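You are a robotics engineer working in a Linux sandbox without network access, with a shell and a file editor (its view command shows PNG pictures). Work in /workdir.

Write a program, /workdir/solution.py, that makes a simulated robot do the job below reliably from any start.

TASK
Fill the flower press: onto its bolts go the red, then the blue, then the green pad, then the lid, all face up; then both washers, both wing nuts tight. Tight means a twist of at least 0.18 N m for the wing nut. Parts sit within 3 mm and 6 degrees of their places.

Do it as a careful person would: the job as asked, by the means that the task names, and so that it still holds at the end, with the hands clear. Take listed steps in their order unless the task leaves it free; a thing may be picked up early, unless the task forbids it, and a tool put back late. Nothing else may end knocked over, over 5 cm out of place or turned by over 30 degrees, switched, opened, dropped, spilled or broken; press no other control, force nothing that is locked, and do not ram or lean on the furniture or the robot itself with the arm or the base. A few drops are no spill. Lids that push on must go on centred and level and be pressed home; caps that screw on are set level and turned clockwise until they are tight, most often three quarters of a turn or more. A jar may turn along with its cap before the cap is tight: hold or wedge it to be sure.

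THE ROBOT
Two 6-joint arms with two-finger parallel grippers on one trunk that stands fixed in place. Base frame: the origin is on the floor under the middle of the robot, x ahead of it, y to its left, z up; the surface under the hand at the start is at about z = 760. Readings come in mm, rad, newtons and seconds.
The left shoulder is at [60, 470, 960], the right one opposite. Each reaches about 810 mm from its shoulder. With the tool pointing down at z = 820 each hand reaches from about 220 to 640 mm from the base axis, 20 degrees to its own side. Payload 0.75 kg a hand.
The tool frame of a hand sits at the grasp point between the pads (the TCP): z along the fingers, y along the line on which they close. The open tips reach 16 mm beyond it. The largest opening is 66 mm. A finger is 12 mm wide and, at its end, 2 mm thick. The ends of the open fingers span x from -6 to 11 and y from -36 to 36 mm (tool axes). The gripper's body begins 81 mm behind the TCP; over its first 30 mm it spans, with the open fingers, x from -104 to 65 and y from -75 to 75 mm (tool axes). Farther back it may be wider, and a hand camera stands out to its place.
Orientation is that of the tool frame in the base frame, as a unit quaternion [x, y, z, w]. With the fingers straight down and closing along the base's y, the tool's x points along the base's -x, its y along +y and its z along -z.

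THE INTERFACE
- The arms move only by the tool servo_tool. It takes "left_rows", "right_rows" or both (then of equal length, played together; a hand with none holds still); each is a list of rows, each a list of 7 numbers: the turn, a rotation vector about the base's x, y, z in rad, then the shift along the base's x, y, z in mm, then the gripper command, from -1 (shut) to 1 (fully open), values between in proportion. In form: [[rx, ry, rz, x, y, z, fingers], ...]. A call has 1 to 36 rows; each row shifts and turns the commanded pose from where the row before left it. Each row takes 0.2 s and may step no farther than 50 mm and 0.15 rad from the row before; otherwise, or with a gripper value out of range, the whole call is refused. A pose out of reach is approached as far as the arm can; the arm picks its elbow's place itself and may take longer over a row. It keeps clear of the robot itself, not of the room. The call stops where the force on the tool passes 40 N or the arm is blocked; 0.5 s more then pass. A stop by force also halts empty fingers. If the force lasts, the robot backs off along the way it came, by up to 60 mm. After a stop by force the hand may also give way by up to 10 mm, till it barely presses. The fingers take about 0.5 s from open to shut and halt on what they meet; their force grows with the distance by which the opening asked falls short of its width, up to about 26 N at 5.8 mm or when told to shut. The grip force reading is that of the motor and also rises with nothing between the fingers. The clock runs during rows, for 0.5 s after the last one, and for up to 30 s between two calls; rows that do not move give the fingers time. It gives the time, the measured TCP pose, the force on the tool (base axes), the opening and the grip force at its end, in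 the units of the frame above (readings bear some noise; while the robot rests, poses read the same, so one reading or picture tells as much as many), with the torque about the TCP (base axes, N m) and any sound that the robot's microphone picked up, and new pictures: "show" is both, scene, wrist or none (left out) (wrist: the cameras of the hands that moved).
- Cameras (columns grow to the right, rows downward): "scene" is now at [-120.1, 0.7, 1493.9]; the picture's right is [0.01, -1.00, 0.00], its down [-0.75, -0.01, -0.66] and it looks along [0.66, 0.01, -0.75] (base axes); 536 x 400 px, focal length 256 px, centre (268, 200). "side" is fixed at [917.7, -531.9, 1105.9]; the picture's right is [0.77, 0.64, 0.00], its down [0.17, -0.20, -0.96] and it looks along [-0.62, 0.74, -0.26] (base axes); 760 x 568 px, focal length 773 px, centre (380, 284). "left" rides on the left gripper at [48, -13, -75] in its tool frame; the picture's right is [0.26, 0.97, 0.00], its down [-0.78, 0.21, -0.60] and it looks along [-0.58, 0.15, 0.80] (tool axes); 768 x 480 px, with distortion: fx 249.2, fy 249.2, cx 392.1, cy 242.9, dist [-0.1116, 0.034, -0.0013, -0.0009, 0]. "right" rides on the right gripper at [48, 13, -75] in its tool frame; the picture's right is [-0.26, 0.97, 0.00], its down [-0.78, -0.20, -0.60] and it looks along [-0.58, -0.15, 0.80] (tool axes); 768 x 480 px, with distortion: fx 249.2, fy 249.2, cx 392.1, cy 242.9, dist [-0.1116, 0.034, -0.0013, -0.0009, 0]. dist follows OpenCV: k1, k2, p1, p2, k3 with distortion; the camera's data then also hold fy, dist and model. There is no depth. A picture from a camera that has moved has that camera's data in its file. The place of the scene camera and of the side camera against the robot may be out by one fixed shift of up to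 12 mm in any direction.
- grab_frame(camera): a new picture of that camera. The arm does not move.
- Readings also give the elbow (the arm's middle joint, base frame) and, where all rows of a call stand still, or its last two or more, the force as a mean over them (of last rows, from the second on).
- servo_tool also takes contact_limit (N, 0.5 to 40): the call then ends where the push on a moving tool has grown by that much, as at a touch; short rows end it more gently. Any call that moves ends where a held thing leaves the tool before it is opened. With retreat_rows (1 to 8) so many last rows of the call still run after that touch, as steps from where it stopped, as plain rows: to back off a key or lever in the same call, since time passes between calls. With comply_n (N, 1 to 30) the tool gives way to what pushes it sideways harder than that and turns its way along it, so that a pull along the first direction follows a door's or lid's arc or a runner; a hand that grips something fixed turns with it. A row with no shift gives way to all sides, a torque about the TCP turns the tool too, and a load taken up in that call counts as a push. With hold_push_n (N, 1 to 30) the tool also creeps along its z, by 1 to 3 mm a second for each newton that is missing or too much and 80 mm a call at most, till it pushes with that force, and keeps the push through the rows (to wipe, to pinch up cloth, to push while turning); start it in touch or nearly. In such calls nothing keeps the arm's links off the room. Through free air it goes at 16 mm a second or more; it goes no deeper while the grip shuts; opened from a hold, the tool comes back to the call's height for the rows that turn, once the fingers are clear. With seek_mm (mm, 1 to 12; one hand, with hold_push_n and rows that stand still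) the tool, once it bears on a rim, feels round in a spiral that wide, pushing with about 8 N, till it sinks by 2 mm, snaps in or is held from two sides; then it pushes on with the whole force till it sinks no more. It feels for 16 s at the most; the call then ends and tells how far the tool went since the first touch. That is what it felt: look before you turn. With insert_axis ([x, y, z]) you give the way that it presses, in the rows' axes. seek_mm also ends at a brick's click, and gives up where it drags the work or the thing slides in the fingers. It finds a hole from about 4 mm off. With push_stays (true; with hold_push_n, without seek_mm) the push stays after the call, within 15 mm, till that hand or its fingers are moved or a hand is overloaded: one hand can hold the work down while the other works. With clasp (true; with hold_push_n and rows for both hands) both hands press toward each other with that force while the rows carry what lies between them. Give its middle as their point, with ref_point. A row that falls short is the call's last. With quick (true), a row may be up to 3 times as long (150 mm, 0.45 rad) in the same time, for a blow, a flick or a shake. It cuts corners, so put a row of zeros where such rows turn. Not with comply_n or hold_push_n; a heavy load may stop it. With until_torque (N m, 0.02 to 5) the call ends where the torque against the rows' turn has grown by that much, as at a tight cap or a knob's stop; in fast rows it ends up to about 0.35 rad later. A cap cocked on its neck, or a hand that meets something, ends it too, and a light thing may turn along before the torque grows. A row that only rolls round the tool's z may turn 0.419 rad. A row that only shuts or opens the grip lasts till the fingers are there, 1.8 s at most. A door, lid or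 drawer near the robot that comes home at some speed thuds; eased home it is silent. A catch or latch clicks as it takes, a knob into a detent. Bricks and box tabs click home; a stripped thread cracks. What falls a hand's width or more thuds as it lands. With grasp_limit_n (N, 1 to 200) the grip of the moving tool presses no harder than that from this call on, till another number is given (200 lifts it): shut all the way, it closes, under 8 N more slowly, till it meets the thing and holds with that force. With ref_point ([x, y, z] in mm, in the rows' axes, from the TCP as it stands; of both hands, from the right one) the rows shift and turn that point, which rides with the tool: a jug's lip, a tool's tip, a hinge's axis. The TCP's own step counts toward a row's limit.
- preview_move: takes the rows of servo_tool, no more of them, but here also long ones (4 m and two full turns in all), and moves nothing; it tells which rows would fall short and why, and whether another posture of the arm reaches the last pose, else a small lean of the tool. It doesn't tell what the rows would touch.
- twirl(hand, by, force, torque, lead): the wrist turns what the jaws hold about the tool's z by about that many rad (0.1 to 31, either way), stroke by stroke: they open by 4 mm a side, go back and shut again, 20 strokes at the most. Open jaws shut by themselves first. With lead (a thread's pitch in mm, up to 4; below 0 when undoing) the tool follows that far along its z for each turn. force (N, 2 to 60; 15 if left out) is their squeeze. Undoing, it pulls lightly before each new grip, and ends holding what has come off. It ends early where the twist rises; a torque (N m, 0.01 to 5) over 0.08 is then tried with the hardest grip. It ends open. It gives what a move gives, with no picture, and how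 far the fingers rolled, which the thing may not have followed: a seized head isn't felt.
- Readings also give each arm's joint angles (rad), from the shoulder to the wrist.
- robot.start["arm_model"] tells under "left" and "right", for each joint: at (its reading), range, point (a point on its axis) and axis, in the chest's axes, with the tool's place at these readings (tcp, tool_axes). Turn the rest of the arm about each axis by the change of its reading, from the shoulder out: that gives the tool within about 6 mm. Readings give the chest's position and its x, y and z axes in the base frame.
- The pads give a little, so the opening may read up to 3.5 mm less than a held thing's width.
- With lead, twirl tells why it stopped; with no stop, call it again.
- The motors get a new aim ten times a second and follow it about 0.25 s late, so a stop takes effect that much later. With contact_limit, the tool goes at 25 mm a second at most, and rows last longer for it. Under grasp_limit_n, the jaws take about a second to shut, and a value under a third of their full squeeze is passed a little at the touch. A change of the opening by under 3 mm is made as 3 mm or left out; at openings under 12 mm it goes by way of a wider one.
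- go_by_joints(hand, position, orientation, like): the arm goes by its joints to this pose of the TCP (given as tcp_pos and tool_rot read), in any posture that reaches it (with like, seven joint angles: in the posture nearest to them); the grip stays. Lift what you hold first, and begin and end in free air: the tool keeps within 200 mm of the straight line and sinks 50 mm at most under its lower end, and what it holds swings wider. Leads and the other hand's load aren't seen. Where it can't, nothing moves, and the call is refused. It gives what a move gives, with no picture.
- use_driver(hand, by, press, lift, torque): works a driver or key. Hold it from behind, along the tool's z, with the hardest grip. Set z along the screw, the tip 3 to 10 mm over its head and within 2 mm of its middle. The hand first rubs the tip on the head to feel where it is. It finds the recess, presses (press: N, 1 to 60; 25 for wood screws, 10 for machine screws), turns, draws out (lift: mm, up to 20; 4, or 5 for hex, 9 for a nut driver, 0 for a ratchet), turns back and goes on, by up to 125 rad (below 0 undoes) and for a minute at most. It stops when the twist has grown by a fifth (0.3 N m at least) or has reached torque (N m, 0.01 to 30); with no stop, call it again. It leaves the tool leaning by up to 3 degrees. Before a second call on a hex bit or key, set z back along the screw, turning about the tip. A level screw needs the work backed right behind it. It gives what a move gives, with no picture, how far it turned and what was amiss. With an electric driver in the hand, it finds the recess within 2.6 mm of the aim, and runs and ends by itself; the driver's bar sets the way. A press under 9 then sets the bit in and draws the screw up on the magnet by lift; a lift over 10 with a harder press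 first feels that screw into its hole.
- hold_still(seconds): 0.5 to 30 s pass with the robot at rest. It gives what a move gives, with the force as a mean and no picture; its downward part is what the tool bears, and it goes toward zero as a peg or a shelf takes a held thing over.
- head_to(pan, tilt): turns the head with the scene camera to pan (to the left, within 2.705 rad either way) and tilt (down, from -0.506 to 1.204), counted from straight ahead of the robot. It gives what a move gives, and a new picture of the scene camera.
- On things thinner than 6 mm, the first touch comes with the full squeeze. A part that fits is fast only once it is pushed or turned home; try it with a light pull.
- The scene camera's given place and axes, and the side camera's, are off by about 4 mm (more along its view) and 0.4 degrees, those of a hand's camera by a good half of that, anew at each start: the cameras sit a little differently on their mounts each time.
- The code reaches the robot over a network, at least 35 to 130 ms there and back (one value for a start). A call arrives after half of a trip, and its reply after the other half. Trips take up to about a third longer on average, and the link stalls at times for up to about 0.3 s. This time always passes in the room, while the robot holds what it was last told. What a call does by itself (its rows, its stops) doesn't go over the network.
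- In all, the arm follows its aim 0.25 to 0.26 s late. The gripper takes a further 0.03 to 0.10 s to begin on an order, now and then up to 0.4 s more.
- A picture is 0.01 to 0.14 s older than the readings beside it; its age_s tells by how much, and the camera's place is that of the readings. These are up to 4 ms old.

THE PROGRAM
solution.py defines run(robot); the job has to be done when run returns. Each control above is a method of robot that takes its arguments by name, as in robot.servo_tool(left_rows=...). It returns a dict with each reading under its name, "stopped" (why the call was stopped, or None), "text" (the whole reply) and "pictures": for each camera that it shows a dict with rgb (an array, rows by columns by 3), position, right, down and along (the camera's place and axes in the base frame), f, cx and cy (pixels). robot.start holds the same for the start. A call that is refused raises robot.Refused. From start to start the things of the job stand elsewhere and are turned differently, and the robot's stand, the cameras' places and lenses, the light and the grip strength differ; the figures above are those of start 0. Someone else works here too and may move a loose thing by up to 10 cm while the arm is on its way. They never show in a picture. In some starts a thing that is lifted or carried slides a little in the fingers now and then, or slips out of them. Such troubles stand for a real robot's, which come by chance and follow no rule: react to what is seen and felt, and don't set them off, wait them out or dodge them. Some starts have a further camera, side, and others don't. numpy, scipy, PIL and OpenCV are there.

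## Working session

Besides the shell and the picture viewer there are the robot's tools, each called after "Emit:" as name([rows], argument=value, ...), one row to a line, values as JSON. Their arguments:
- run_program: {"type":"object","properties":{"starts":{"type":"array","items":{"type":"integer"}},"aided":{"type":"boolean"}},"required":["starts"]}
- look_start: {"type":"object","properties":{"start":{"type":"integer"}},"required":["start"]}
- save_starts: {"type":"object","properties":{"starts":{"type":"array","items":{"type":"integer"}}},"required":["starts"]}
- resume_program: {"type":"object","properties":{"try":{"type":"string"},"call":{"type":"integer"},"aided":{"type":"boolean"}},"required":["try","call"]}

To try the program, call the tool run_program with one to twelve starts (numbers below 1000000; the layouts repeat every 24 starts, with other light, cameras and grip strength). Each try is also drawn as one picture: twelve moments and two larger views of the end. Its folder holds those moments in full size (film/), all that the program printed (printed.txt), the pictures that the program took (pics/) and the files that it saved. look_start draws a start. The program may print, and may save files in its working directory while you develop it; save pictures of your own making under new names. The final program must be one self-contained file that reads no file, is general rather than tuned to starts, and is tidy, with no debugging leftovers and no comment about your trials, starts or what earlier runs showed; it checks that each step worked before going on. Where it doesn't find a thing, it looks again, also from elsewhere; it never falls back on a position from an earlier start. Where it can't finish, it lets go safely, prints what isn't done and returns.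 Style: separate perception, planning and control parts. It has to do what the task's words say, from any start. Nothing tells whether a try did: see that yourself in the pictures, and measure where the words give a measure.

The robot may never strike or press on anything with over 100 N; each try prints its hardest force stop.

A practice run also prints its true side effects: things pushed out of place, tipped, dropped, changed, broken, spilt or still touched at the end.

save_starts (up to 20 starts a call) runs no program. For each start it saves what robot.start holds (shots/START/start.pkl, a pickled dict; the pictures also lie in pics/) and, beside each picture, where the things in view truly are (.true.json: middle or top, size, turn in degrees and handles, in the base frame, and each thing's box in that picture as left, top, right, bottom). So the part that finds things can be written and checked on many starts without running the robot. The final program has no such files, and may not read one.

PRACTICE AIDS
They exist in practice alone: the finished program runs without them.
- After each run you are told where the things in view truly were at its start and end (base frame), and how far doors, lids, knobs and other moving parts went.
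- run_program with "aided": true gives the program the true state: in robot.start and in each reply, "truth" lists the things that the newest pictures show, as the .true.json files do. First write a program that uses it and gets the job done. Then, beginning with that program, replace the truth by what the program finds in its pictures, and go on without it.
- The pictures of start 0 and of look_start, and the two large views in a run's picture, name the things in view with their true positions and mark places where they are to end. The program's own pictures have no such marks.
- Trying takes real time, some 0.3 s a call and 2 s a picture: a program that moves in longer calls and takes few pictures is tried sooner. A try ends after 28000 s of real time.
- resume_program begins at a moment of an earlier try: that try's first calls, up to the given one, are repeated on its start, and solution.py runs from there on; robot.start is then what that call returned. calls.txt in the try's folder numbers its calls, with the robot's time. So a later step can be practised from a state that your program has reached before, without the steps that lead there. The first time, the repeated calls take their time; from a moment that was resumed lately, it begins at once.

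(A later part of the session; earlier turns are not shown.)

```bash
cd /workdir; cat src/65_handling.py src/70_job.py
```

```text
# ======================================================================================
# Control 3: handling
# ======================================================================================

NUT_SINKS, PITCH = 2.7, 1.0         # how far a nut drops over its bolt before the thread begins
TIGHT_READING = 0.33                # N m at the wrist: the 0.18 asked for, the joint's friction and a margin


class HoleSearch:
    """Where a bolt may be from where it was seen, given the places at which a part has failed to drop over it."""

    def __init__(self, catch):
        steps = np.arange(-25, 26) * catch / 5
        self.catch, self.offsets = catch, np.dstack(np.meshgrid(steps, steps, [0.0]))
        distance = np.linalg.norm(self.offsets, axis=2) / catch
        self.belief = np.exp(-0.5 * distance ** 2) + 0.03 * np.exp(-0.1 * distance ** 2)

    def best(self):
        return self.offsets.reshape(-1, 3)[ndimage.gaussian_filter(self.belief, 3).argmax()]

    def rule_out(self, offset):
        self.belief *= 1 - 0.85 * np.exp(-(flat_distance(self.offsets, offset) / self.catch) ** 4)


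class Hands(Lookout):
    """Picks things up, sets them down, puts them over the bolts and turns the nuts."""

    def pick(self, move):
        arm, part = move.arm, move.part
        self.travel(arm, shifted(move.grip.tool, UP * 55))
        arm.open_to(max(move.grip.opening, 44))
        self.scene.estimator.loosen_height(arm.side)
        part.sure = False
        for height in (55, 20, 35):
            self.go_straight(arm, shifted(move.grip.tool, UP * height), 90)
            if self.scene.track(self.look(arm), part) and height < 55:
                break
        else:
            raise Setback("the %s is no longer where it was" % part.name)
        grip = move.grip
        arm.open_to(grip.opening)
        self._lower_around(arm, grip)
        if not arm.shut_on(grip.widths):
            raise Setback("the fingers missed the %s" % part.name)
        hold = invert(arm.tool) @ part.pose
        across = apply(hold, part.shape.hull)[:, 1]
        arm.load = Load(part, shifted(hold, -Y_AXIS * (across.min() + across.max()) / 2), grip, part.pose)
        part.lose(part.middle)

    def _lower_around(self, arm, grip):
        for height, lift in ((12, 2.5), (0, 0.7)):
            self.go_straight(arm, shifted(grip.tool, UP * height), 40, learn=bool(height))
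            if arm.settle(shifted(grip.tool, UP * height), FINGERTIP, 0.7 + height / 12, lift, tries=5) > 4 + height / 4:
                raise Setback("the %s hand is held up" % arm.side)
        if grip.bear:
            arm.bear_down(grip.bear)

    @staticmethod
    def check_load(arm):
        if not arm.holds(arm.load.grip.widths):
            raise Setback("the %s has slipped" % arm.load.part.name)

    def let_go(self, arm):
        """Open and rise. The part is expected where it was held."""
        part, hold, grip, _ = arm.load
        self.scene.estimator.put(part, arm.tool @ hold, spread(1.5, 1.5, 0.02, 0.03))
        arm.load = None
        arm.open_to(grip.opening)
        self.go_straight(arm, shifted(arm.tool, UP * 45), learn=False)

    def put_down(self, arm, goal):
        """How the part has come to rest remains to be seen."""
        part, tool = arm.load.part, goal @ invert(arm.load.hold)
        self.travel(arm, shifted(tool, UP * 10))
        self.check_load(arm)
        self.go_straight(arm, shifted(tool, UP * 1.5), 25)
        arm.settle(shifted(tool, UP * 1.5), FINGERTIP, 3, 1.2, 0.05, tries=3)
        arm.bear_down(1.5)
        self.let_go(arm)
        part.lose(part.middle)

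    def carry(self, move):
        self.pick(move)
        self.put_down(move.arm, move.goal)

    def _put_back(self, arm):
        part, hold, grip, origin = arm.load
        now, before = (apply(T, part.shape.hull)[:, 2].min() for T in (grip.tool @ hold, origin))
        self.put_down(arm, shifted(grip.tool @ hold, UP * max(before - now, 0)))

    def _free(self, arm):
        if arm.load and arm.opening < 1:
            tips = apply(arm.tool, FINGERTIP)
            arm.load.part.lose(np.append(tips[:2], self.scene.surface_under(tips)[0] + 7))
            arm.load = None
        if arm.load and arm.load.origin is not None:
            with contextlib.suppress(Setback):
                self._put_back(arm)
        if arm.load:
            self.let_go(arm)
        elif apply(arm.tool, FINGERTIP)[2] < OVERHEAD:
            arm.open_to(min(max(arm.fingers, arm.opening + 14), FULL_OPENING))
            self.go_straight(arm, shifted(arm.tool, UP * 50), learn=False)

    def free_hands(self):
        """Put back what is carried, let go of all else and rise clear."""
        for arm in self.arms.values():
            with contextlib.suppress(Setback):
                if not arm.holds_press:
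                    self._free(arm)
        with contextlib.suppress(Setback):
            self.release_press()

    # ---- Over the bolts

    def _see_load(self, arm, view):
        """Measure the load's pose in the hand; returns whether it has slid."""
        self.check_load(arm)
        hold, slid = self.scene.held_pose(view, arm.load.part.shape, arm.load.hold)
        if hold is not None:
            arm.load = arm.load._replace(hold=hold)
        return slid

    def _tool_for(self, arm, place, shift):
        """The tool's pose that has the load at `place` in the frame of the press, then shifted."""
        return shifted(self.scene.press.pose @ place @ invert(arm.load.hold), shift)

    def _see_bolts(self, arm, place, bolts):
        scene, press = self.scene, self.scene.press
        points = apply(press.pose, [point + rim for bolt in bolts for point in (bolt.tip, bolt.foot + UP * bolt.seat)
                                    for rim in 6 * circle(4)])
        scene.estimator.loosen(press, spread(0.5, 0.05, 0.001, 0.004))
        scene.estimator.loosen_height(arm.side)
        peeks = self.planner.peeks(arm, self.cameras[arm.side], self._tool_for(arm, place, UP * 11), points)
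        self.travel(arm, peeks[0])
        seen = False
        for tool in peeks:
            self.go_straight(arm, tool, 90)
            view = self.look(arm)
            self._see_load(arm, view)
            seen = scene.track(view, press)
            seen |= any([scene.track_bolt(view, bolt) for bolt in bolts])
        if not seen:
            press.sure = False
            raise Setback("the press is no longer where it was")

    def _touch_down(self, arm, tool, catch, depth):
        """Bring the load just over its place and bear down. Returns how far from there it landed."""
        point = arm.load.hold[:3, 3]
        self.go_straight(arm, shifted(tool, UP * 6), learn=False)
        arc = arm.shoulder_arc(point)[0]
        spin = 0.03 if arm.load.part.shape.small else 0.005
        arm.settle(shifted(tool, arc * 3.5), point, catch, 1.4, spin, tries=4)
        height = -arm.miss(tool, point)[2]
        arm.settle(shifted(tool, arc * height), point, 0.4 * catch, 1.0, spin)
        landing = -arm.miss(tool, point)[:3]
        arm.bear_down(landing[2] + depth)
        return landing - arc * landing[2]

    def depth_on(self, arm, bolts):
        """How far the load's underside is below the tips of the bolts, at the least."""
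        return apply(invert(arm.tool @ arm.load.hold) @ self.scene.press.pose, [bolt.tip for bolt in bolts])[:, 2].min()

    def landings(self, arm, place, bolts, catch, enough):
        """Try to get the load's holes over the bolts, and yield whenever it has sunk by `enough`.
        At `place` its underside is level with their tips; it drops over them from up to `catch` off."""
        search, depths, sunk = HoleSearch(catch), [0.0], False
        for attempt in range(12):
            if sunk or attempt % 4 == 0:
                self._see_bolts(arm, place, bolts)
            offset, level = search.best(), np.clip(np.median(depths), -2.5, 1.5)
            tool = self._tool_for(arm, place, offset - UP * level)
            search.rule_out(offset + self._touch_down(arm, tool, catch, enough + 6))
            if self._see_load(arm, self.look(arm)):
                search = HoleSearch(catch)
            depths.append(self.depth_on(arm, bolts))
            sunk = depths[-1] > level + enough
            if sunk:
                yield
            self.go_straight(arm, shifted(arm.tool, UP * 8), 30, learn=False)
        raise Setback("the %s won't go over the bolt" % arm.load.part.name)

    def lower_load(self, arm, seat):
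        """Down along the bolts until the load is at `seat` in the frame of the press."""
        step = -arm.miss(self._tool_for(arm, seat, 0), arm.load.hold[:3, 3])[:3] * [0.5, 0.5, 1]
        for _ in range(3):
            self.go_straight(arm, shifted(arm.tool, -step), 25, learn=False)
            self.check_load(arm)
            step = -arm.miss(self._tool_for(arm, seat, 0), arm.load.hold[:3, 3])[2] * UP
            if step[2] < 1.8:
                return
        if step[2] > 5:
            raise Setback("the %s sticks on the bolts" % arm.load.part.name)

    # ---- The press

    def hold_press(self, move):
        """Grip the base, slide it to the move's goal and hold it down there."""
        arm, press = move.arm, self.scene.press
        self.pick(move)
        hold, arm.load, arm.holds_press = arm.load.hold, None, True
        self._note_press(arm.tool @ hold)
        tool = move.goal @ invert(press.pose) @ arm.tool
        if flat_distance(tool[:3, 3], arm.tool[:3, 3]) > 3:
            self.go_straight(arm, tool, 50, learn=False)
            arm.settle(tool, FINGERTIP, 3, 3, 0.03, tries=2)
        self.go_straight(arm, shifted(arm.tool, -UP * 8), 20, learn=False)
        self._note_press(arm.tool @ hold)

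    def _note_press(self, T):
        self.scene.estimator.put(self.scene.press, level_pose(*T[:2, 3], TABLE_Z, yaw_of(T)), spread(1.2, 0.2, 0.005, 0.012))

    def release_press(self):
        for arm in (arm for arm in self.arms.values() if arm.holds_press):
            arm.holds_press = False
            arm.follow([arm.q], learn=False)
            arm.open_to(SLAB_OPENING)
            self.go_straight(arm, shifted(arm.tool, UP * 60), learn=False)
            self._note_press(self.scene.press.pose)
            self.scene.press.sure = self.scene.track(self.look(arm), self.scene.press)

    def slide_press(self, move):
        self.hold_press(move)
        self.release_press()

    # ---- Turning a nut

    def _turn(self, arm, tool, hub, end, step, push):
        """Turn the gripped nut clockwise until the last joint is at `end` or the nut is tight. Returns whether it is."""
        angle, firm = end - arm.wrist, 0
        path = self.planner.stroke(arm, shifted(tool, -UP * push), hub, angle)
        for piece in np.array_split(path, min(int(abs(angle) / step) + 1, len(path))):
            arm.follow(list(piece), learn=False, rest=False)
            self.check_load(arm)
            firm = firm + 1 if arm.torque[2] > TIGHT_READING - 0.04 else 0
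            if arm.torque[2] > TIGHT_READING and (firm > 1 or arm.twist > TIGHT_READING):
                return True
        return False

    def _release_nut(self, arm, z):
        """Relax the wrist, open, and note where the nut is on its bolt."""
        arm.follow([arm.q], learn=False, rest=False)
        nut, T = arm.load.part, arm.tool @ arm.load.hold
        arm.load = None
        self.scene.estimator.put(nut, level_pose(*T[:2, 3], z, yaw_of(T)), spread(1.0, 0.3, 0.01, 0.08))
        arm.open_to(Nut.size + 14)

    def _is_on_bolt(self, arm):
        """Nudge the held nut both ways along the press: on the bolt it can't move against the hand that holds the press."""
        tool, along, places = shifted(arm.tool, -UP * 3), self.scene.press.pose[:3, 0], []
        for shift in (4.5, -4.5, 0):
            self.go_straight(arm, shifted(tool, along * shift), 25, learn=False)
            places.append((arm.tool - self.planner.other(arm).tool)[:3, 3] @ along)
        self.check_load(arm)
        return places[0] - places[1] < 3

    def start_nut(self, arm, bolt):
        """Put the held nut over the bolt and turn it as far as the wrist goes, so that the thread takes."""
        tip, origin = apply(self.scene.press.pose, bolt.tip), arm.load.origin
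        tool = hub_tool(tip, self.planner.azimuth_at(arm, tip, WRIST_TURN - 20 * DEG))
        place = invert(self.scene.press.pose) @ level_pose(*tip, yaw_of(tool @ arm.load.hold))
        for _ in self.landings(arm, place, [bolt], 0.55, NUT_SINKS / 3):
            angle, arm.load = arm.wrist + WRIST_TURN, arm.load._replace(origin=None)
            self._turn(arm, arm.tool, (arm.tool @ arm.load.hold)[:3, 3], -WRIST_TURN, 7.0, 4.0)
            if self._is_on_bolt(arm):
                self._release_nut(arm, tip[2] - NUT_SINKS - PITCH * angle / (2 * np.pi))
                return
            arm.load = arm.load._replace(origin=origin)

    def _over_nut(self, arm, nut):
        """The tool's pose at which a stroke begins."""
        hub = nut.pose[:3, 3]
        middle = self.planner.azimuth_at(arm, hub, STROKE_END[arm.side] + 110 * DEG)
        return hub_tool(hub, middle + wrap(yaw_of(nut.pose) - middle, np.pi))

    def return_to_nut(self, arm, nut, T):
        """Lower the open hand around a nut that is already on its bolt, at about the pose T."""
        self.scene.estimator.put(nut, T, spread(1.5, 0.5, 0.02, 0.1))
        self.travel(arm, shifted(self._over_nut(arm, nut), UP * 30))
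        arm.open_to(Nut.size + 14)
        if not self.scene.track(self.look(arm), nut):
            nut.sure = False
            raise Setback("the wing nut is no longer on its bolt")
        self.go_straight(arm, self._over_nut(arm, nut), 40)

    def turn_nut(self, arm, nut, seat):
        """One stroke: turn the open hand back, grip the hub and turn on. Returns whether the nut is tight."""
        start = self.planner.joints(arm, self._over_nut(arm, nut))
        back = self.planner.stroke(arm, self._over_nut(arm, nut), nut.pose[:3, 3], arm.wrist - arm.kin.sense * start[5])
        arm.follow(back[-2::-1] + [start])
        nut.sure = False
        self.scene.track(self.look(arm), nut)
        tool, hub = self._over_nut(arm, nut), nut.pose[:3, 3]
        grip = Grip(tool, Nut.size + 14, held_widths(Nut.width), 0)
        if arm.settle(tool, FINGERTIP, 0.8, 1.2, 0.06, tries=5) > 4 or not arm.shut_on(grip.widths):
            raise Setback("the fingers missed the nut's hub")
        arm.load = Load(nut, invert(tool) @ nut.pose, grip, None)
        before, near_seat = arm.wrist, hub[2] < seat + 1.3
        tight = self._turn(arm, tool, hub, STROKE_END[arm.side], 0.45 if near_seat else 7.0, 1.0)
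        self._release_nut(arm, max(seat, hub[2] - PITCH * (before - arm.wrist) / (2 * np.pi)))
        return tight and hub[2] < seat + 2


# ======================================================================================
# The job
# ======================================================================================

class Job:
    """Each step first looks how things stand, so it can be taken up again after a setback."""

    def __init__(self, robot):
        self.hands = Hands(robot)
        self.scene, self.planner, self.arms = self.hands.scene, self.hands.planner, self.hands.arms
        self.press, self.bolts = self.scene.press, self.scene.press.shape.bolts
        self.home, self.surveys = None, itertools.count()

    def steps(self):
        scene = self.scene
        yield "find the parts", self.survey
        for slab in (*scene.pads, scene.lid):
            yield "put the %s on" % slab.name, functools.partial(self.stack, slab)
        yield "find both washers", functools.partial(self.share_out, scene.washers)
        for side in SIDES:
            yield "put the %s washer on" % side, functools.partial(self.fit_washer, side)
        yield "find both wing nuts", functools.partial(self.share_out, scene.nuts)
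        yield "stand the wing nuts up", functools.partial(self.stand_nuts, SIDES)
        for side in reversed(SIDES):
            yield "tighten the %s wing nut" % side, functools.partial(self.fasten, side)
        yield "slide the press back to its place", self.slide_home

    def survey(self):
        self.hands.survey(next(self.surveys))

    def share_out(self, parts):
        """Sort two like parts by side."""
        for part in parts:
            if part.pose is None:
                self.hands.locate(part)
        parts.sort(key=lambda part: -part.middle[1])

    def _note_home(self):
        if self.home is None:
            self.home = self.press.pose

    def _make_room(self, part, plan):
        """Slide the press out of the way of a move that `plan` can't find so far."""
        self.hands.locate(self.press)
        self._note_home()
        move = self.planner.make_room(plan)
        if not move:
            part.sure = False
            raise Setback("no hand can get at the %s" % part.name)
        self.hands.slide_press(move)

    # ---- Pads, lid and washers

    def _sits_at(self, part, seat):
        """Does the part lie level at this point of the press?"""
        T = invert(self.press.pose) @ part.pose
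        in_line = part.shape.small or abs(wrap(yaw_of(T), np.pi)) < 3 * DEG
        return np.linalg.norm(T[:3, 3] - seat) < 3 and tilt_of(T) < 5 * DEG and in_line

    def _fit(self, move, bolts, catch):
        hands, arm = self.hands, move.arm
        seat = invert(self.press.pose) @ move.goal
        hands.pick(move)
        next(hands.landings(arm, shifted(seat, UP * (BOLT_TOP - seat[2, 3])), bolts, catch, 3.0))
        hands.lower_load(arm, seat)
        hands.let_go(arm)
        move.part.sure = self.scene.track(hands.look(arm), move.part)
        if not self._sits_at(move.part, seat[:3, 3]):
            move.part.sure = self.press.sure = False

    def _fill(self, part, seat, turns, grips_for, bolts, catch, relay):
        """Get the part to its seat on the press; `relay` plans a move that brings it nearer first."""
        def direct():
            goals = turned_goals(self.press.pose @ pose(seat), turns)
            return tilt_of(part.pose) < 35 * DEG and self.planner.choose(self.arms.values(), part, grips_for, goals)

        for attempt in range(6):
            self.hands.locate(part)
            self.hands.locate(self.press)
            if self._sits_at(part, seat):
                part.lose(None)
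                return
            move = direct()
            detour = (not move or move.cost > 4 + 3 * attempt) and relay()
            if detour and (not move or detour.cost + 2 < move.cost):
                self.hands.carry(detour)
            elif move:
                self._fit(move, bolts, catch)
            else:
                self._make_room(part, lambda: direct() or relay())
        raise Setback("the %s doesn't sit in its place" % part.name)

    def stack(self, slab):
        self._fill(slab, UP * self.press.shape.height, 2, slab_grips, self.bolts.values(), 1.6,
                   lambda: self.planner.relay_slab(slab))
        self.press.shape.add_slab(slab.shape)

    def fit_washer(self, side):
        washer, bolt = self.scene.washers[SIDES.index(side)], self.bolts[side]
        user = min(self.arms.values(), key=lambda arm: flat_distance(apply(self.press.pose, bolt.foot), arm.kin.shoulder))
        self._fill(washer, bolt.foot + UP * bolt.seat, 24, upright_grips, [bolt], 0.55,
                   lambda: self.planner.relay(washer, user))
        bolt.add_washer()

    # ---- Wing nuts

    def _nut_for(self, side):
        return self.scene.nuts[SIDES.index(side)]

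    def _hub_move(self, side):
        nut = self._nut_for(side)
        return self.planner.choose([self.arms[side]], nut, hub_grips, [Goal(nut.pose, 0)])

    def _stands_ready(self, side):
        """Is the nut upright, where its hand can take it from straight above, and out of the press's way?"""
        nut = self._nut_for(side)
        self.hands.locate(nut)
        return tilt_of(nut.pose) < 10 * DEG and self.planner.waiting_room(nut.middle, self.arms[side]) > 26 and self._hub_move(side)

    def stand_nuts(self, sides):
        def relay():
            return next(filter(None, (self.planner.relay(self._nut_for(side), self.arms[side]) for side in sides)), None)

        for _ in range(9):
            sides = [side for side in sides if not self._stands_ready(side)]
            if not sides:
                return
            move = relay()
            if move:
                self.hands.carry(move)
            else:
                self._make_room(self._nut_for(sides[0]), relay)
        raise Setback("a wing nut won't stand")

    def _hold_press_for(self, worker, bolt):
        """The other hand slides the press into the worker's reach and holds it there."""
        planner, holder = self.planner, self.planner.other(worker)
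        self._note_home()
        move = planner.choose([holder], self.press, functools.partial(press_grips, bolt=bolt),
                              planner.press_goals(worker, bolt, self.home))
        if not move:
            raise Setback("the press is out of the %s hand's reach" % holder.side)
        self.hands.hold_press(move)

    def fasten(self, side):
        hands, arm, bolt, nut = self.hands, self.arms[side], self.bolts[side], self._nut_for(side)
        hands.locate(self.press)
        hands.locate(nut)
        on_press = invert(self.press.pose) @ nut.pose
        if flat_distance(on_press[:3, 3], bolt.foot) < 4 and tilt_of(on_press) < 15 * DEG:
            self._hold_press_for(arm, bolt)
            hands.return_to_nut(arm, nut, self.press.pose @ on_press)
        else:
            self.stand_nuts([side])
            self._hold_press_for(arm, bolt)
            move = self._hub_move(side)
            if not move:
                raise Setback("the hand can't get at the wing nut")
            hands.pick(move)
            hands.start_nut(arm, bolt)
        if not any(hands.turn_nut(arm, nut, TABLE_Z + bolt.seat) for _ in range(22)):
            raise Setback("the wing nut doesn't get tight")
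        nut.lose(None)
        bolt.add_nut()
        hands.free_hands()

    def slide_home(self):
        for _ in range(3):
            self.hands.locate(self.press)
            step = step_between(self.press.pose, self.home)
            if np.linalg.norm(step[:2]) < 12 and abs(step[5]) < 8 * DEG:
                return
            move = self.planner.slide([Goal(nudged(self.press.pose, step * share), 15 * (1 - share))
                                       for share in (1, 0.9, 0.75, 0.5)])
            if move:
                self.hands.slide_press(move)
        if flat_distance(self.press.pose[:3, 3], self.home[:3, 3]) > 35:
            raise Setback("the press can't be slid back")


def persist(robot, hands, name, step):
    """Try a step a few times, with the hands freed after each setback."""
    for _ in range(7):
        try:
            step()
            return True
        except (Setback, robot.Refused, np.linalg.LinAlgError) as setback:
            print("Setback in '%s': %s" % (name, setback))
            hands.free_hands()
    return False


def run(robot):
    job = Job(robot)
    steps = list(job.steps())
    while steps and persist(robot, job.hands, *steps[0]):
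        steps.pop(0)
    for arm in job.arms.values():
        with contextlib.suppress(Setback):
            job.hands.park(arm)
    print("Not done: " + "; ".join(name for name, _ in steps) if steps else "The press is filled and both wing nuts are tight.")
```

```bash
cd /workdir; cat src/30_pictures.py src/35_filter.py
```

```text
# ======================================================================================
# Perception 2: pictures
# ======================================================================================

class HandCamera:
    """The lens of a hand's camera, its place on the tool, and what the fingers hide from it."""

    def __init__(self, start, side):
        self.side, picture = side, start["pictures"][side]
        self.rows, self.columns = picture["rgb"].shape[:2]
        self.focal = np.array([picture["f"], picture["fy"]])
        self.centre = np.array([picture["cx"], picture["cy"]]) - 0.5
        self.distortion = picture["dist"][:4]
        axes = Rotation.from_matrix(np.array([picture["right"], picture["down"], picture["along"]]).T)
        tool = pose(start[side + "_tcp_pos"], Rotation.from_quat(start[side + "_tool_rot"]).as_matrix())
        self.mount = invert(tool) @ pose(picture["position"], axes.as_matrix())

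    def project(self, points):
        x, y = (points[:, :2] / np.maximum(points[:, 2:], 1.0)).T
        k1, k2, p1, p2 = self.distortion
        r = x * x + y * y
        gain = 1 + k1 * r + k2 * r * r
        bent = np.stack([x * gain + 2 * p1 * x * y + p2 * (r + 2 * x * x),
                         y * gain + p1 * (r + 2 * y * y) + 2 * p2 * x * y], 1)
        return np.clip(bent * self.focal + self.centre, -5000, 5000)

    def clear_pixels(self, opening):
        """Mask of the pixels that look past the fingers."""
        mask = np.zeros((self.rows, self.columns), np.uint8)
        mask[3:-3, 3:-3] = 1
        if opening is None:
            return mask.astype(bool)
        swollen = FINGER_CUTS + np.outer([1, 2, 3, 3], [0, 1, -1, 1]) + [0.7, 0, 0, 0]
        cuts = np.concatenate([np.linspace(a, b, 6) for a, b in zip(swollen, swollen[1:])])
        for side, i in itertools.product((-1, 1), range(len(cuts) - 1)):
            corners = apply(invert(self.mount), finger_corners(cuts[i:i + 2], opening, side))
            points = np.concatenate([corners * share + corner * (1 - share) for corner in corners for share in (0.25, 0.5)])
            points = points[np.hypot(points[:, 0], points[:, 1]) < 3 * points[:, 2]]
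            if len(points) > 2:
                cv2.fillConvexPoly(mask, cv2.convexHull(self.project(points).round().astype(np.int32)), 0)
        return mask.astype(bool)

    def sees(self, place, points, clear, blockers):
        """Which points it sees from the pose `place`, through the clear pixels and past the (shape, pose) pairs."""
        ahead = apply(invert(place), points)
        column, row = self.project(ahead).round().astype(int).T
        seen = (ahead[:, 2] > 25) & clear[np.clip(row, 0, self.rows - 1), np.clip(column, 0, self.columns - 1)]
        for shape, T in blockers:
            back = invert(T)
            eye, local = apply(back, place[:3, 3]), apply(back, points)
            near = seen & (np.linalg.norm(np.cross(unit(local - eye), eye), axis=1) < shape.size)
            if near.any():
                seen[near] = ~shape.hides(eye, local[near])
        return seen


def sample(image, pixels, interpolation=cv2.INTER_LINEAR):
    grid = np.asarray(pixels, np.float32)
    values = cv2.remap(image, grid if grid.ndim == 3 else grid[:, None], None, interpolation,
                       borderMode=cv2.BORDER_REPLICATE)
    return values if grid.ndim == 3 else values[:, 0]


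# Hue and its spread in degrees, least saturation, least brightness.
COLOURS = {"red": (2, 7, 0.45, 0.5), "blue": (222, 12, 0.45, 0.5), "green": (139, 18, 0.2, 0.45),
           "wood": (31, 5, 0.3, 0.6), "brass": (47, 9, 0.56, 0.3)}


def likeness(colour, rgb):
    """How well (0 to 1) pixels match a colour; the table's white is (1, 1, 1)."""
    hue, saturation, value = cv2.cvtColor(rgb.reshape(1, -1, 3).astype(np.float32), cv2.COLOR_RGB2HSV)[0].T
    if colour == "steel":
        match = ramp(saturation, 0.32, 0.2)
    else:
        middle, spread, least_saturation, least_value = COLOURS[colour]
        match = (ramp(np.abs(wrap(hue - middle, 360)), spread + 4, spread)
                 * ramp(saturation, least_saturation - 0.08, least_saturation) * ramp(value, least_value - 0.1, least_value))
    return match.reshape(rgb.shape[:-1])


def crowded(edges):
    """Which points have another edge so close beside them that the picture can't tell the two apart."""
    i, j = cKDTree(edges.pixel).query_pairs(6.0, output_type="ndarray").T
    beside = (np.abs(((edges.pixel[i] - edges.pixel[j]) * edges.across[i]).sum(1)) < 2.5) \
        & (np.abs((edges.along[i] * edges.along[j]).sum(1)) > 0.93) \
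        & (np.linalg.norm(np.cross(edges.point[i] - edges.point[j], unit(edges.tangent[i])), axis=1) > 2)
    return np.isin(np.arange(len(edges.pixel)), [i[beside], j[beside]])


class View:
    """One picture of a hand's camera. `pose` is the best guess of where the camera was,
    and `in_the_way` holds shape and pose of the other hand and of what this one carried."""

    def __init__(self, raw, camera, q, opening, in_the_way=()):
        self.raw, self.camera, self.side, self.q, self.pose = raw, camera, camera.side, q, None
        self.clear, self.in_the_way = camera.clear_pixels(opening), list(in_the_way)
        shown = self.rgb[self.clear][::7]
        pale = shown[np.argsort(shown.min(1))[-len(shown) // 4:]]
        self.white = np.median(pale, 0)
        self.grain = max(float(np.median(np.linalg.norm(np.diff(self.tones, axis=1), axis=2)[self.clear[:, 1:]])), 1.0)

    @functools.lru_cache(maxsize=4)
    def _smoothed(self):
        rgb = cv2.GaussianBlur(self.raw.astype(np.float32), (0, 0), 0.6)
        return rgb, cv2.cvtColor(rgb, cv2.COLOR_RGB2YCrCb) * np.float32([1, 1.4, 1.4])

    @property
    def rgb(self):
        return self._smoothed()[0]

    @property
    def tones(self):
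        return self._smoothed()[1]

    @property
    def eye(self):
        return self.pose[:3, 3]

    def pixels(self, points):
        return self.camera.project(apply(invert(self.pose), points))

    def sees(self, points, blockers=()):
        return self.camera.sees(self.pose, points, self.clear, blockers)

    def colour_share(self, shape, T, blockers=()):
        points = apply(T, shape.face)
        points = points[self.sees(points, blockers)]
        if len(points) < 3:
            return 0.5
        return float(likeness(shape.colour, sample(self.rgb, self.pixels(points)) / self.white).mean())

    def expected_edges(self, shape, T, blockers=()):
        """The shape's outline at pose T, with its pixels and how they move across the edge as T is nudged."""
        edges = shape.outline(apply(invert(T), self.eye))
        edges.select(self.sees(apply(T, edges.point), blockers))
        points = apply(T, edges.point)
        edges.pixel = self.pixels(points)
        slope = np.stack([self.pixels(points + 0.01 * axis) - edges.pixel for axis in np.eye(3)], 2) / 0.01
        along, out = (np.einsum("nij,nj->ni", slope, v @ T[:3, :3].T) for v in (edges.tangent, edges.outward))
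        edges.along = unit(along)
        across = edges.along[:, ::-1] * [1, -1]
        edges.across = across * np.where((across * out).sum(1) < 0, -1, 1)[:, None]
        edges.weight = edges.weight * np.minimum(np.linalg.norm(along, axis=1) / 3, 1)
        edges.weight *= np.where(crowded(edges), np.where(np.isin(edges.part, ("crease", "hole")), 0.0, 0.5), 1.0)
        shift = np.einsum("nij,ni->nj", slope, edges.across)
        edges.jacobian = np.hstack([shift, np.cross(points - T[:3, 3], shift)])
        return edges

    def nearest_edges(self, edges, reach):
        """For each expected edge point: how many pixels outward the picture has an edge, and how clear it is (0 to 1)."""
        steps = np.arange(-reach - 1.5, reach + 1.51, 0.25)
        middle = edges.pixel[:, None] + steps[None, :, None] * edges.across[:, None]
        lanes = [sample(self.tones, middle + side * edges.along[:, None], cv2.INTER_CUBIC) for side in (-0.7, 0, 0.7)]
        profile = sum(lanes) / 3
        rise = (profile[:, 4:] - profile[:, :-4])[:, 4:-4]
        strength = np.linalg.norm(rise, axis=2) * (edges.polarity[:, None] * rise[..., 0] >= 0)
        sideways = np.linalg.norm(lanes[2] - lanes[0], axis=2)[:, 6:-6] / 1.4
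        clearness = strength ** 2 / (strength ** 2 + 4 * sideways ** 2 + (1.5 * self.grain) ** 2)
        peak = (strength[:, 1:-1] > strength[:, :-2]) & (strength[:, 1:-1] >= strength[:, 2:])
        merit = peak * (clearness * np.sqrt(strength) * np.exp(-0.5 * (steps[6:-6] / (0.6 * reach)) ** 2))[:, 1:-1]
        i, j = np.arange(len(merit)), merit.argmax(1) + 1
        before, at, after = strength[i, j - 1], strength[i, j], strength[i, j + 1]
        offset = steps[j + 6] + 0.25 * np.clip((before - after) / (2 * np.minimum(before - 2 * at + after, -1e-6)), -0.5, 0.5)
        inner, outer = profile[i, j, 0], profile[i, j + 12, 0]
        glare = 0.45 * (inner - outer) / (inner + outer + 1)        # the bright side of an edge spreads
        return offset - glare, clearness[i, j] * (merit.max(1) > 0)

    def plan(self, low, cells, cell, z):
        """The picture as a map (rows along x) of the surface at the height or heights z, and which cells it shows."""
        x, y = np.meshgrid(low[0] + cell * np.arange(cells[0]), low[1] + cell * np.arange(cells[1]), indexing="ij")
        points = np.dstack([x, y, np.broadcast_to(z, x.shape)]).reshape(-1, 3)
        return sample(self.rgb, self.pixels(points).reshape(*x.shape, 2)), self.sees(points).reshape(x.shape)


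class Sighting:
    """A shape fitted to the edges in one view; beforehand its pose is `guess`, with the given covariance."""

    PIXEL_NOISE, SWELL_NOISE = 0.35, 0.15

    def __init__(self, view, shape, start, guess, covariance, blockers=()):
        self.pose, self.support, self.amount = start, 0.0, 0.0
        prior = np.linalg.inv(covariance)
        for reach in (4, 3, 2, 1.5, 1.5):
            edges = view.expected_edges(shape, self.pose, blockers)
            if len(edges.point) < 8:
                self.support = self.amount = 0.0
                return
            offset, clearness = view.nearest_edges(edges, reach)
            weight = edges.weight * clearness / (1 + (offset / (0.35 * reach)) ** 2)
            self._edges, self._offset, self._weight = edges, offset, weight
            self._agreement = clearness * np.exp(-0.5 * (offset / 0.7) ** 2)
            self.in_camera = invert(view.pose) @ self.pose
            rows, values = self.equations()
            self.pose = nudged(self.pose, np.linalg.solve(rows.T @ rows + prior,
                                                          rows.T @ values + prior @ step_between(self.pose, guess)))
        self.amount = float(self._edges.weight.sum())
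        self.support = self.support_of()

    def support_of(self, *parts):
        """The share of the expected edges, or of some parts of them, that the picture bears out."""
        weight = self._edges.weight * (np.isin(self._edges.part, parts) if parts else 1.0)
        return float(weight @ self._agreement / (weight.sum() + 0.5))

    def equations(self):
        """Six equations of unit noise for the step from the fitted pose to the true one."""
        weight = self._weight / self.PIXEL_NOISE ** 2
        table = np.column_stack([np.ones(len(weight)), self._edges.jacobian, self._offset]) * np.sqrt(weight)[:, None]
        reduced = np.linalg.qr(np.vstack([table, np.eye(1, 8) / self.SWELL_NOISE]), mode="r")
        return reduced[1:7, 1:7], reduced[1:7, 7]

    def neighbours(self, covariance):
        """Poses whose outlines lie a few pixels off this one, in the directions that the covariance allows."""
        root = np.linalg.cholesky(covariance)
        _, effects, directions = np.linalg.svd(self._edges.jacobian @ root / np.sqrt(len(self._offset)), False)
        return [nudged(self.pose, root @ direction * sign * min(2.5 / effect, 2))
                for effect, direction in zip(effects, directions) if effect > 0.5 for sign in (-1, 1)]


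def best_sighting(view, shape, guesses, covariance, blockers=()):
    """Fits from each guess, then hops from the best fit to its neighbours for as long as that helps."""
    best, guess = max(((Sighting(view, shape, T, T, covariance, blockers), T) for T in guesses),
                      key=lambda pair: pair[0].support)
    for _ in range(3):
        if not 0.15 < best.support < 0.85:
            break
        hop = max([best] + [Sighting(view, shape, T, guess, covariance, blockers) for T in best.neighbours(covariance)],
                  key=lambda sighting: sighting.support)
        gain, best = hop.support - best.support, hop
        if gain < 0.02:
            break
    return best


def direction_field(tones, floor):
    """Per pixel the doubled direction of the colour gradient, of length about 1 on an edge and 0 off it."""
    gx, gy = (cv2.Sobel(tones, cv2.CV_32F, *order, scale=1 / 8) for order in ((0, 1), (1, 0)))
    xx, xy, yy = (gx * gx).sum(2), (gx * gy).sum(2), (gy * gy).sum(2)
    energy = xx + yy
    return np.stack([xx - yy, 2 * xy], 2) / (0.5 * (energy + cv2.dilate(energy, np.ones((3, 3)))) + floor ** 2)[..., None]


def match_poses(view, shape, guesses, radius, count):
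    """Slides each guess over its level plane by up to `radius`; returns the poses that match the view best."""
    centre = np.mean([apply(T, shape.middle) for T in guesses], 0)
    cell = max(np.linalg.norm(centre - view.eye) / view.camera.focal[0] * 0.9, shape.size / 70)
    half, slide = int(0.7 * shape.size / cell) + 3, int(radius / cell) + 1
    rgb, shown = view.plan(centre[:2] - (half + slide) * cell, [2 * (half + slide) + 1] * 2, cell, centre[2])
    field = direction_field(cv2.cvtColor(rgb, cv2.COLOR_RGB2YCrCb), 1.5 * view.grain)
    image = (np.dstack([field, likeness(shape.colour, rgb / view.white) - 0.6]) * shown[..., None]).astype(np.float32)

    def on_plane(points):
        ray = points - view.eye
        return ((view.eye + ray * (centre[2] - view.eye[2]) / ray[:, 2:])[:, :2] - centre[:2]) / cell + half

    found = []
    for T in guesses:
        edges = shape.outline(apply(invert(T), view.eye))
        at = on_plane(apply(T, edges.point))
        dx, dy = (on_plane(apply(T, edges.point + edges.tangent)) - at).T
        length = np.hypot(dx, dy) + 1e-9
        weight = edges.weight / length / (edges.weight @ length)
        template = np.zeros((2 * half + 1, 2 * half + 1, 3), np.float32)
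        for places, values in ((at, np.stack([(dy * dy - dx * dx) * weight, -2 * dx * dy * weight, 0 * dx], 1)),
                               (on_plane(apply(T, shape.face)), [0, 0, 0.6 / len(shape.face)])):
            np.add.at(template, tuple(np.clip(places.round().astype(int), 0, 2 * half).T), values)
        score = cv2.matchTemplate(image, template, cv2.TM_CCORR)
        for _ in range(2):
            row, column = np.unravel_index(score.argmax(), score.shape)
            found.append((score[row, column], shifted(T, np.array([row - slide, column - slide, 0]) * cell)))
            cv2.circle(score, (int(column), int(row)), half // 3, -9, -1)
    best = []
    for score, T in sorted(found, key=lambda entry: -entry[0]):
        if score > 0.1 and len(best) < count and all(
                np.abs(apply(T, shape.face) - apply(other, shape.face)).max() > 3 + 0.04 * shape.size for other in best):
            best.append(T)
    return best


# ======================================================================================
# Perception 3: one Kalman filter for the arms' errors and the places of the parts
# ======================================================================================

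SIDES = ("left", "right")


class Part:
    """A thing of the job and where it is believed to be. `trail` is where to look first once it has no pose."""

    def __init__(self, name, shape, T=None):
        self.name, self.shape, self.pose, self.slot = name, shape, T, None
        self.sure, self.trail = False, None

    @property
    def middle(self):
        return apply(self.pose, self.shape.middle)

    def lose(self, trail):
        self.pose, self.sure, self.trail = None, False, trail


class Estimator:
    """The state holds the small error of the newest view, then for each arm its joint offsets,
    the shift of its stand and its camera's mount, and then the pose of each part."""

    VIEW_ERROR = spread(0.25, 0.25, 0.0012, 0.0012)
    ARM_ERROR = np.array([0.009] * 3 + [0.04] * 3 + [6, 6, 3] + [2.5] * 3 + [0.005] * 3)

    def __init__(self, kinematics, cameras):
        self.kinematics, self.cameras, self.parts = kinematics, cameras, []
        self.cov = np.zeros((36, 36))
        self.view, self.view_error = None, np.zeros(6)
        self.doubt_arms()

    def doubt_arms(self):
        self._restart(slice(6, 36), np.diag(np.tile(self.ARM_ERROR, 2) ** 2))

    def forget_arms(self):
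        for kinematics in self.kinematics.values():
            kinematics.offsets[:], kinematics.stand[:] = 0, 0
        self.doubt_arms()

    def _restart(self, slot, covariance):
        self.cov[slot], self.cov[:, slot] = 0, 0
        self.cov[slot, slot] = covariance

    def begin(self, view):
        self.view, self.view_error = view, np.zeros(6)
        self._restart(slice(0, 6), self.VIEW_ERROR)
        self._place_view()

    def _place_view(self):
        view = self.view
        view.pose = nudged(self.kinematics[view.side].tool(view.q) @ view.camera.mount, self.view_error)

    def put(self, part, T, covariance):
        """Forget what was known of the part's place and start from this one."""
        if part.slot is None:
            part.slot = slice(len(self.cov), len(self.cov) + 6)
            self.cov = np.pad(self.cov, (0, 6))
            self.parts.append(part)
        part.pose = T
        self._restart(part.slot, covariance)

    def loosen(self, part, covariance):
        self.cov[part.slot, part.slot] += covariance

    def loosen_height(self, side):
        """An arm bends differently in each posture, which its readings don't show."""
        z = 14 + 15 * SIDES.index(side)
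        self.cov[z, z] += 0.8 ** 2

    def _apparent_step(self, point, part=None):
        """How a pose at this point seems to move in the newest view as the state changes."""
        view = self.view
        kinematics, first = self.kinematics[view.side], 6 + 15 * SIDES.index(view.side)
        J = np.eye(6, len(self.cov))
        J[:, first:first + 15] = np.hstack([kinematics.jacobian(view.q, view.eye), np.eye(6, 3),
                                            np.kron(np.eye(2), kinematics.tool(view.q)[:3, :3])])
        J = -carried_step(point - view.eye) @ J
        if part is not None:
            J[:, part.slot] = np.eye(6)
        return J

    def doubt(self, point, part=None):
        """Covariance, as the newest view has it, of the part's pose or of a known pose at this point."""
        J = self._apparent_step(point, part)
        return J @ self.cov @ J.T

    def absorb(self, part, sighting, play=0.08):
        """Take in a sighting from the newest view, unless it contradicts what is known.
        The edges seen may lie off the part's model by `play`."""
        rows, values = sighting.equations()
        H = rows @ self._apparent_step(part.pose[:3, 3], part)
        residual = values + rows @ step_between(part.pose, self.view.pose @ sighting.in_camera)
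        angle = 2 * play / part.shape.size
        S = H @ self.cov @ H.T + np.eye(6) + rows @ spread(play, play, 2 * angle, angle) @ rows.T
        credible = residual @ np.linalg.solve(S, residual) < 60
        if credible:
            self._update(H, residual, S)
        return credible

    def anchor(self, part):
        """Pictures can't tell where the whole scene lies on the floor: take the part's present place as exact."""
        H = np.eye(len(self.cov))[part.slot][[0, 1, 5]]
        self._update(H, np.zeros(3), H @ self.cov @ H.T)

    def absorb_fingers(self, side, rgb):
        """Measure a camera's mount against the fully open fingers in its picture."""
        camera, first = self.cameras[side], 15 + 15 * SIDES.index(side)
        view = View(rgb, camera, None, None)
        view.pose = camera.mount
        J = -carried_step(-view.eye) @ np.eye(6, len(self.cov), first)
        starts = [pose((x, y, 0)) for x in (-3, 0, 3) for y in (-3, 0, 3)]
        sighting = best_sighting(view, OpenFingers(), starts, spread(3, 3, 0.006, 0.006))
        if sighting.support > 0.7:
            rows, values = sighting.equations()
            H = rows @ J
            self._update(H, values + rows @ step_between(np.eye(4), view.pose @ sighting.in_camera),
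                         H @ self.cov @ H.T + np.eye(6) + rows @ spread(0.15, 0.3, 0.002, 0.002) @ rows.T)

    def _update(self, H, residual, S):
        gain = np.linalg.solve(S, H @ self.cov).T
        self.cov -= gain @ S @ gain.T
        self.cov = (self.cov + self.cov.T) / 2
        step = gain @ residual
        self.view_error += step[:6]
        for side, change in zip(SIDES, step[6:36].reshape(2, 15)):
            self.kinematics[side].offsets += change[:6]
            self.kinematics[side].stand += change[6:9]
            self.cameras[side].mount = nudged(self.cameras[side].mount, change[9:])
        for known in self.parts:
            if known.pose is not None:
                known.pose = nudged(known.pose, step[known.slot])
        if self.view:
            self._place_view()
```

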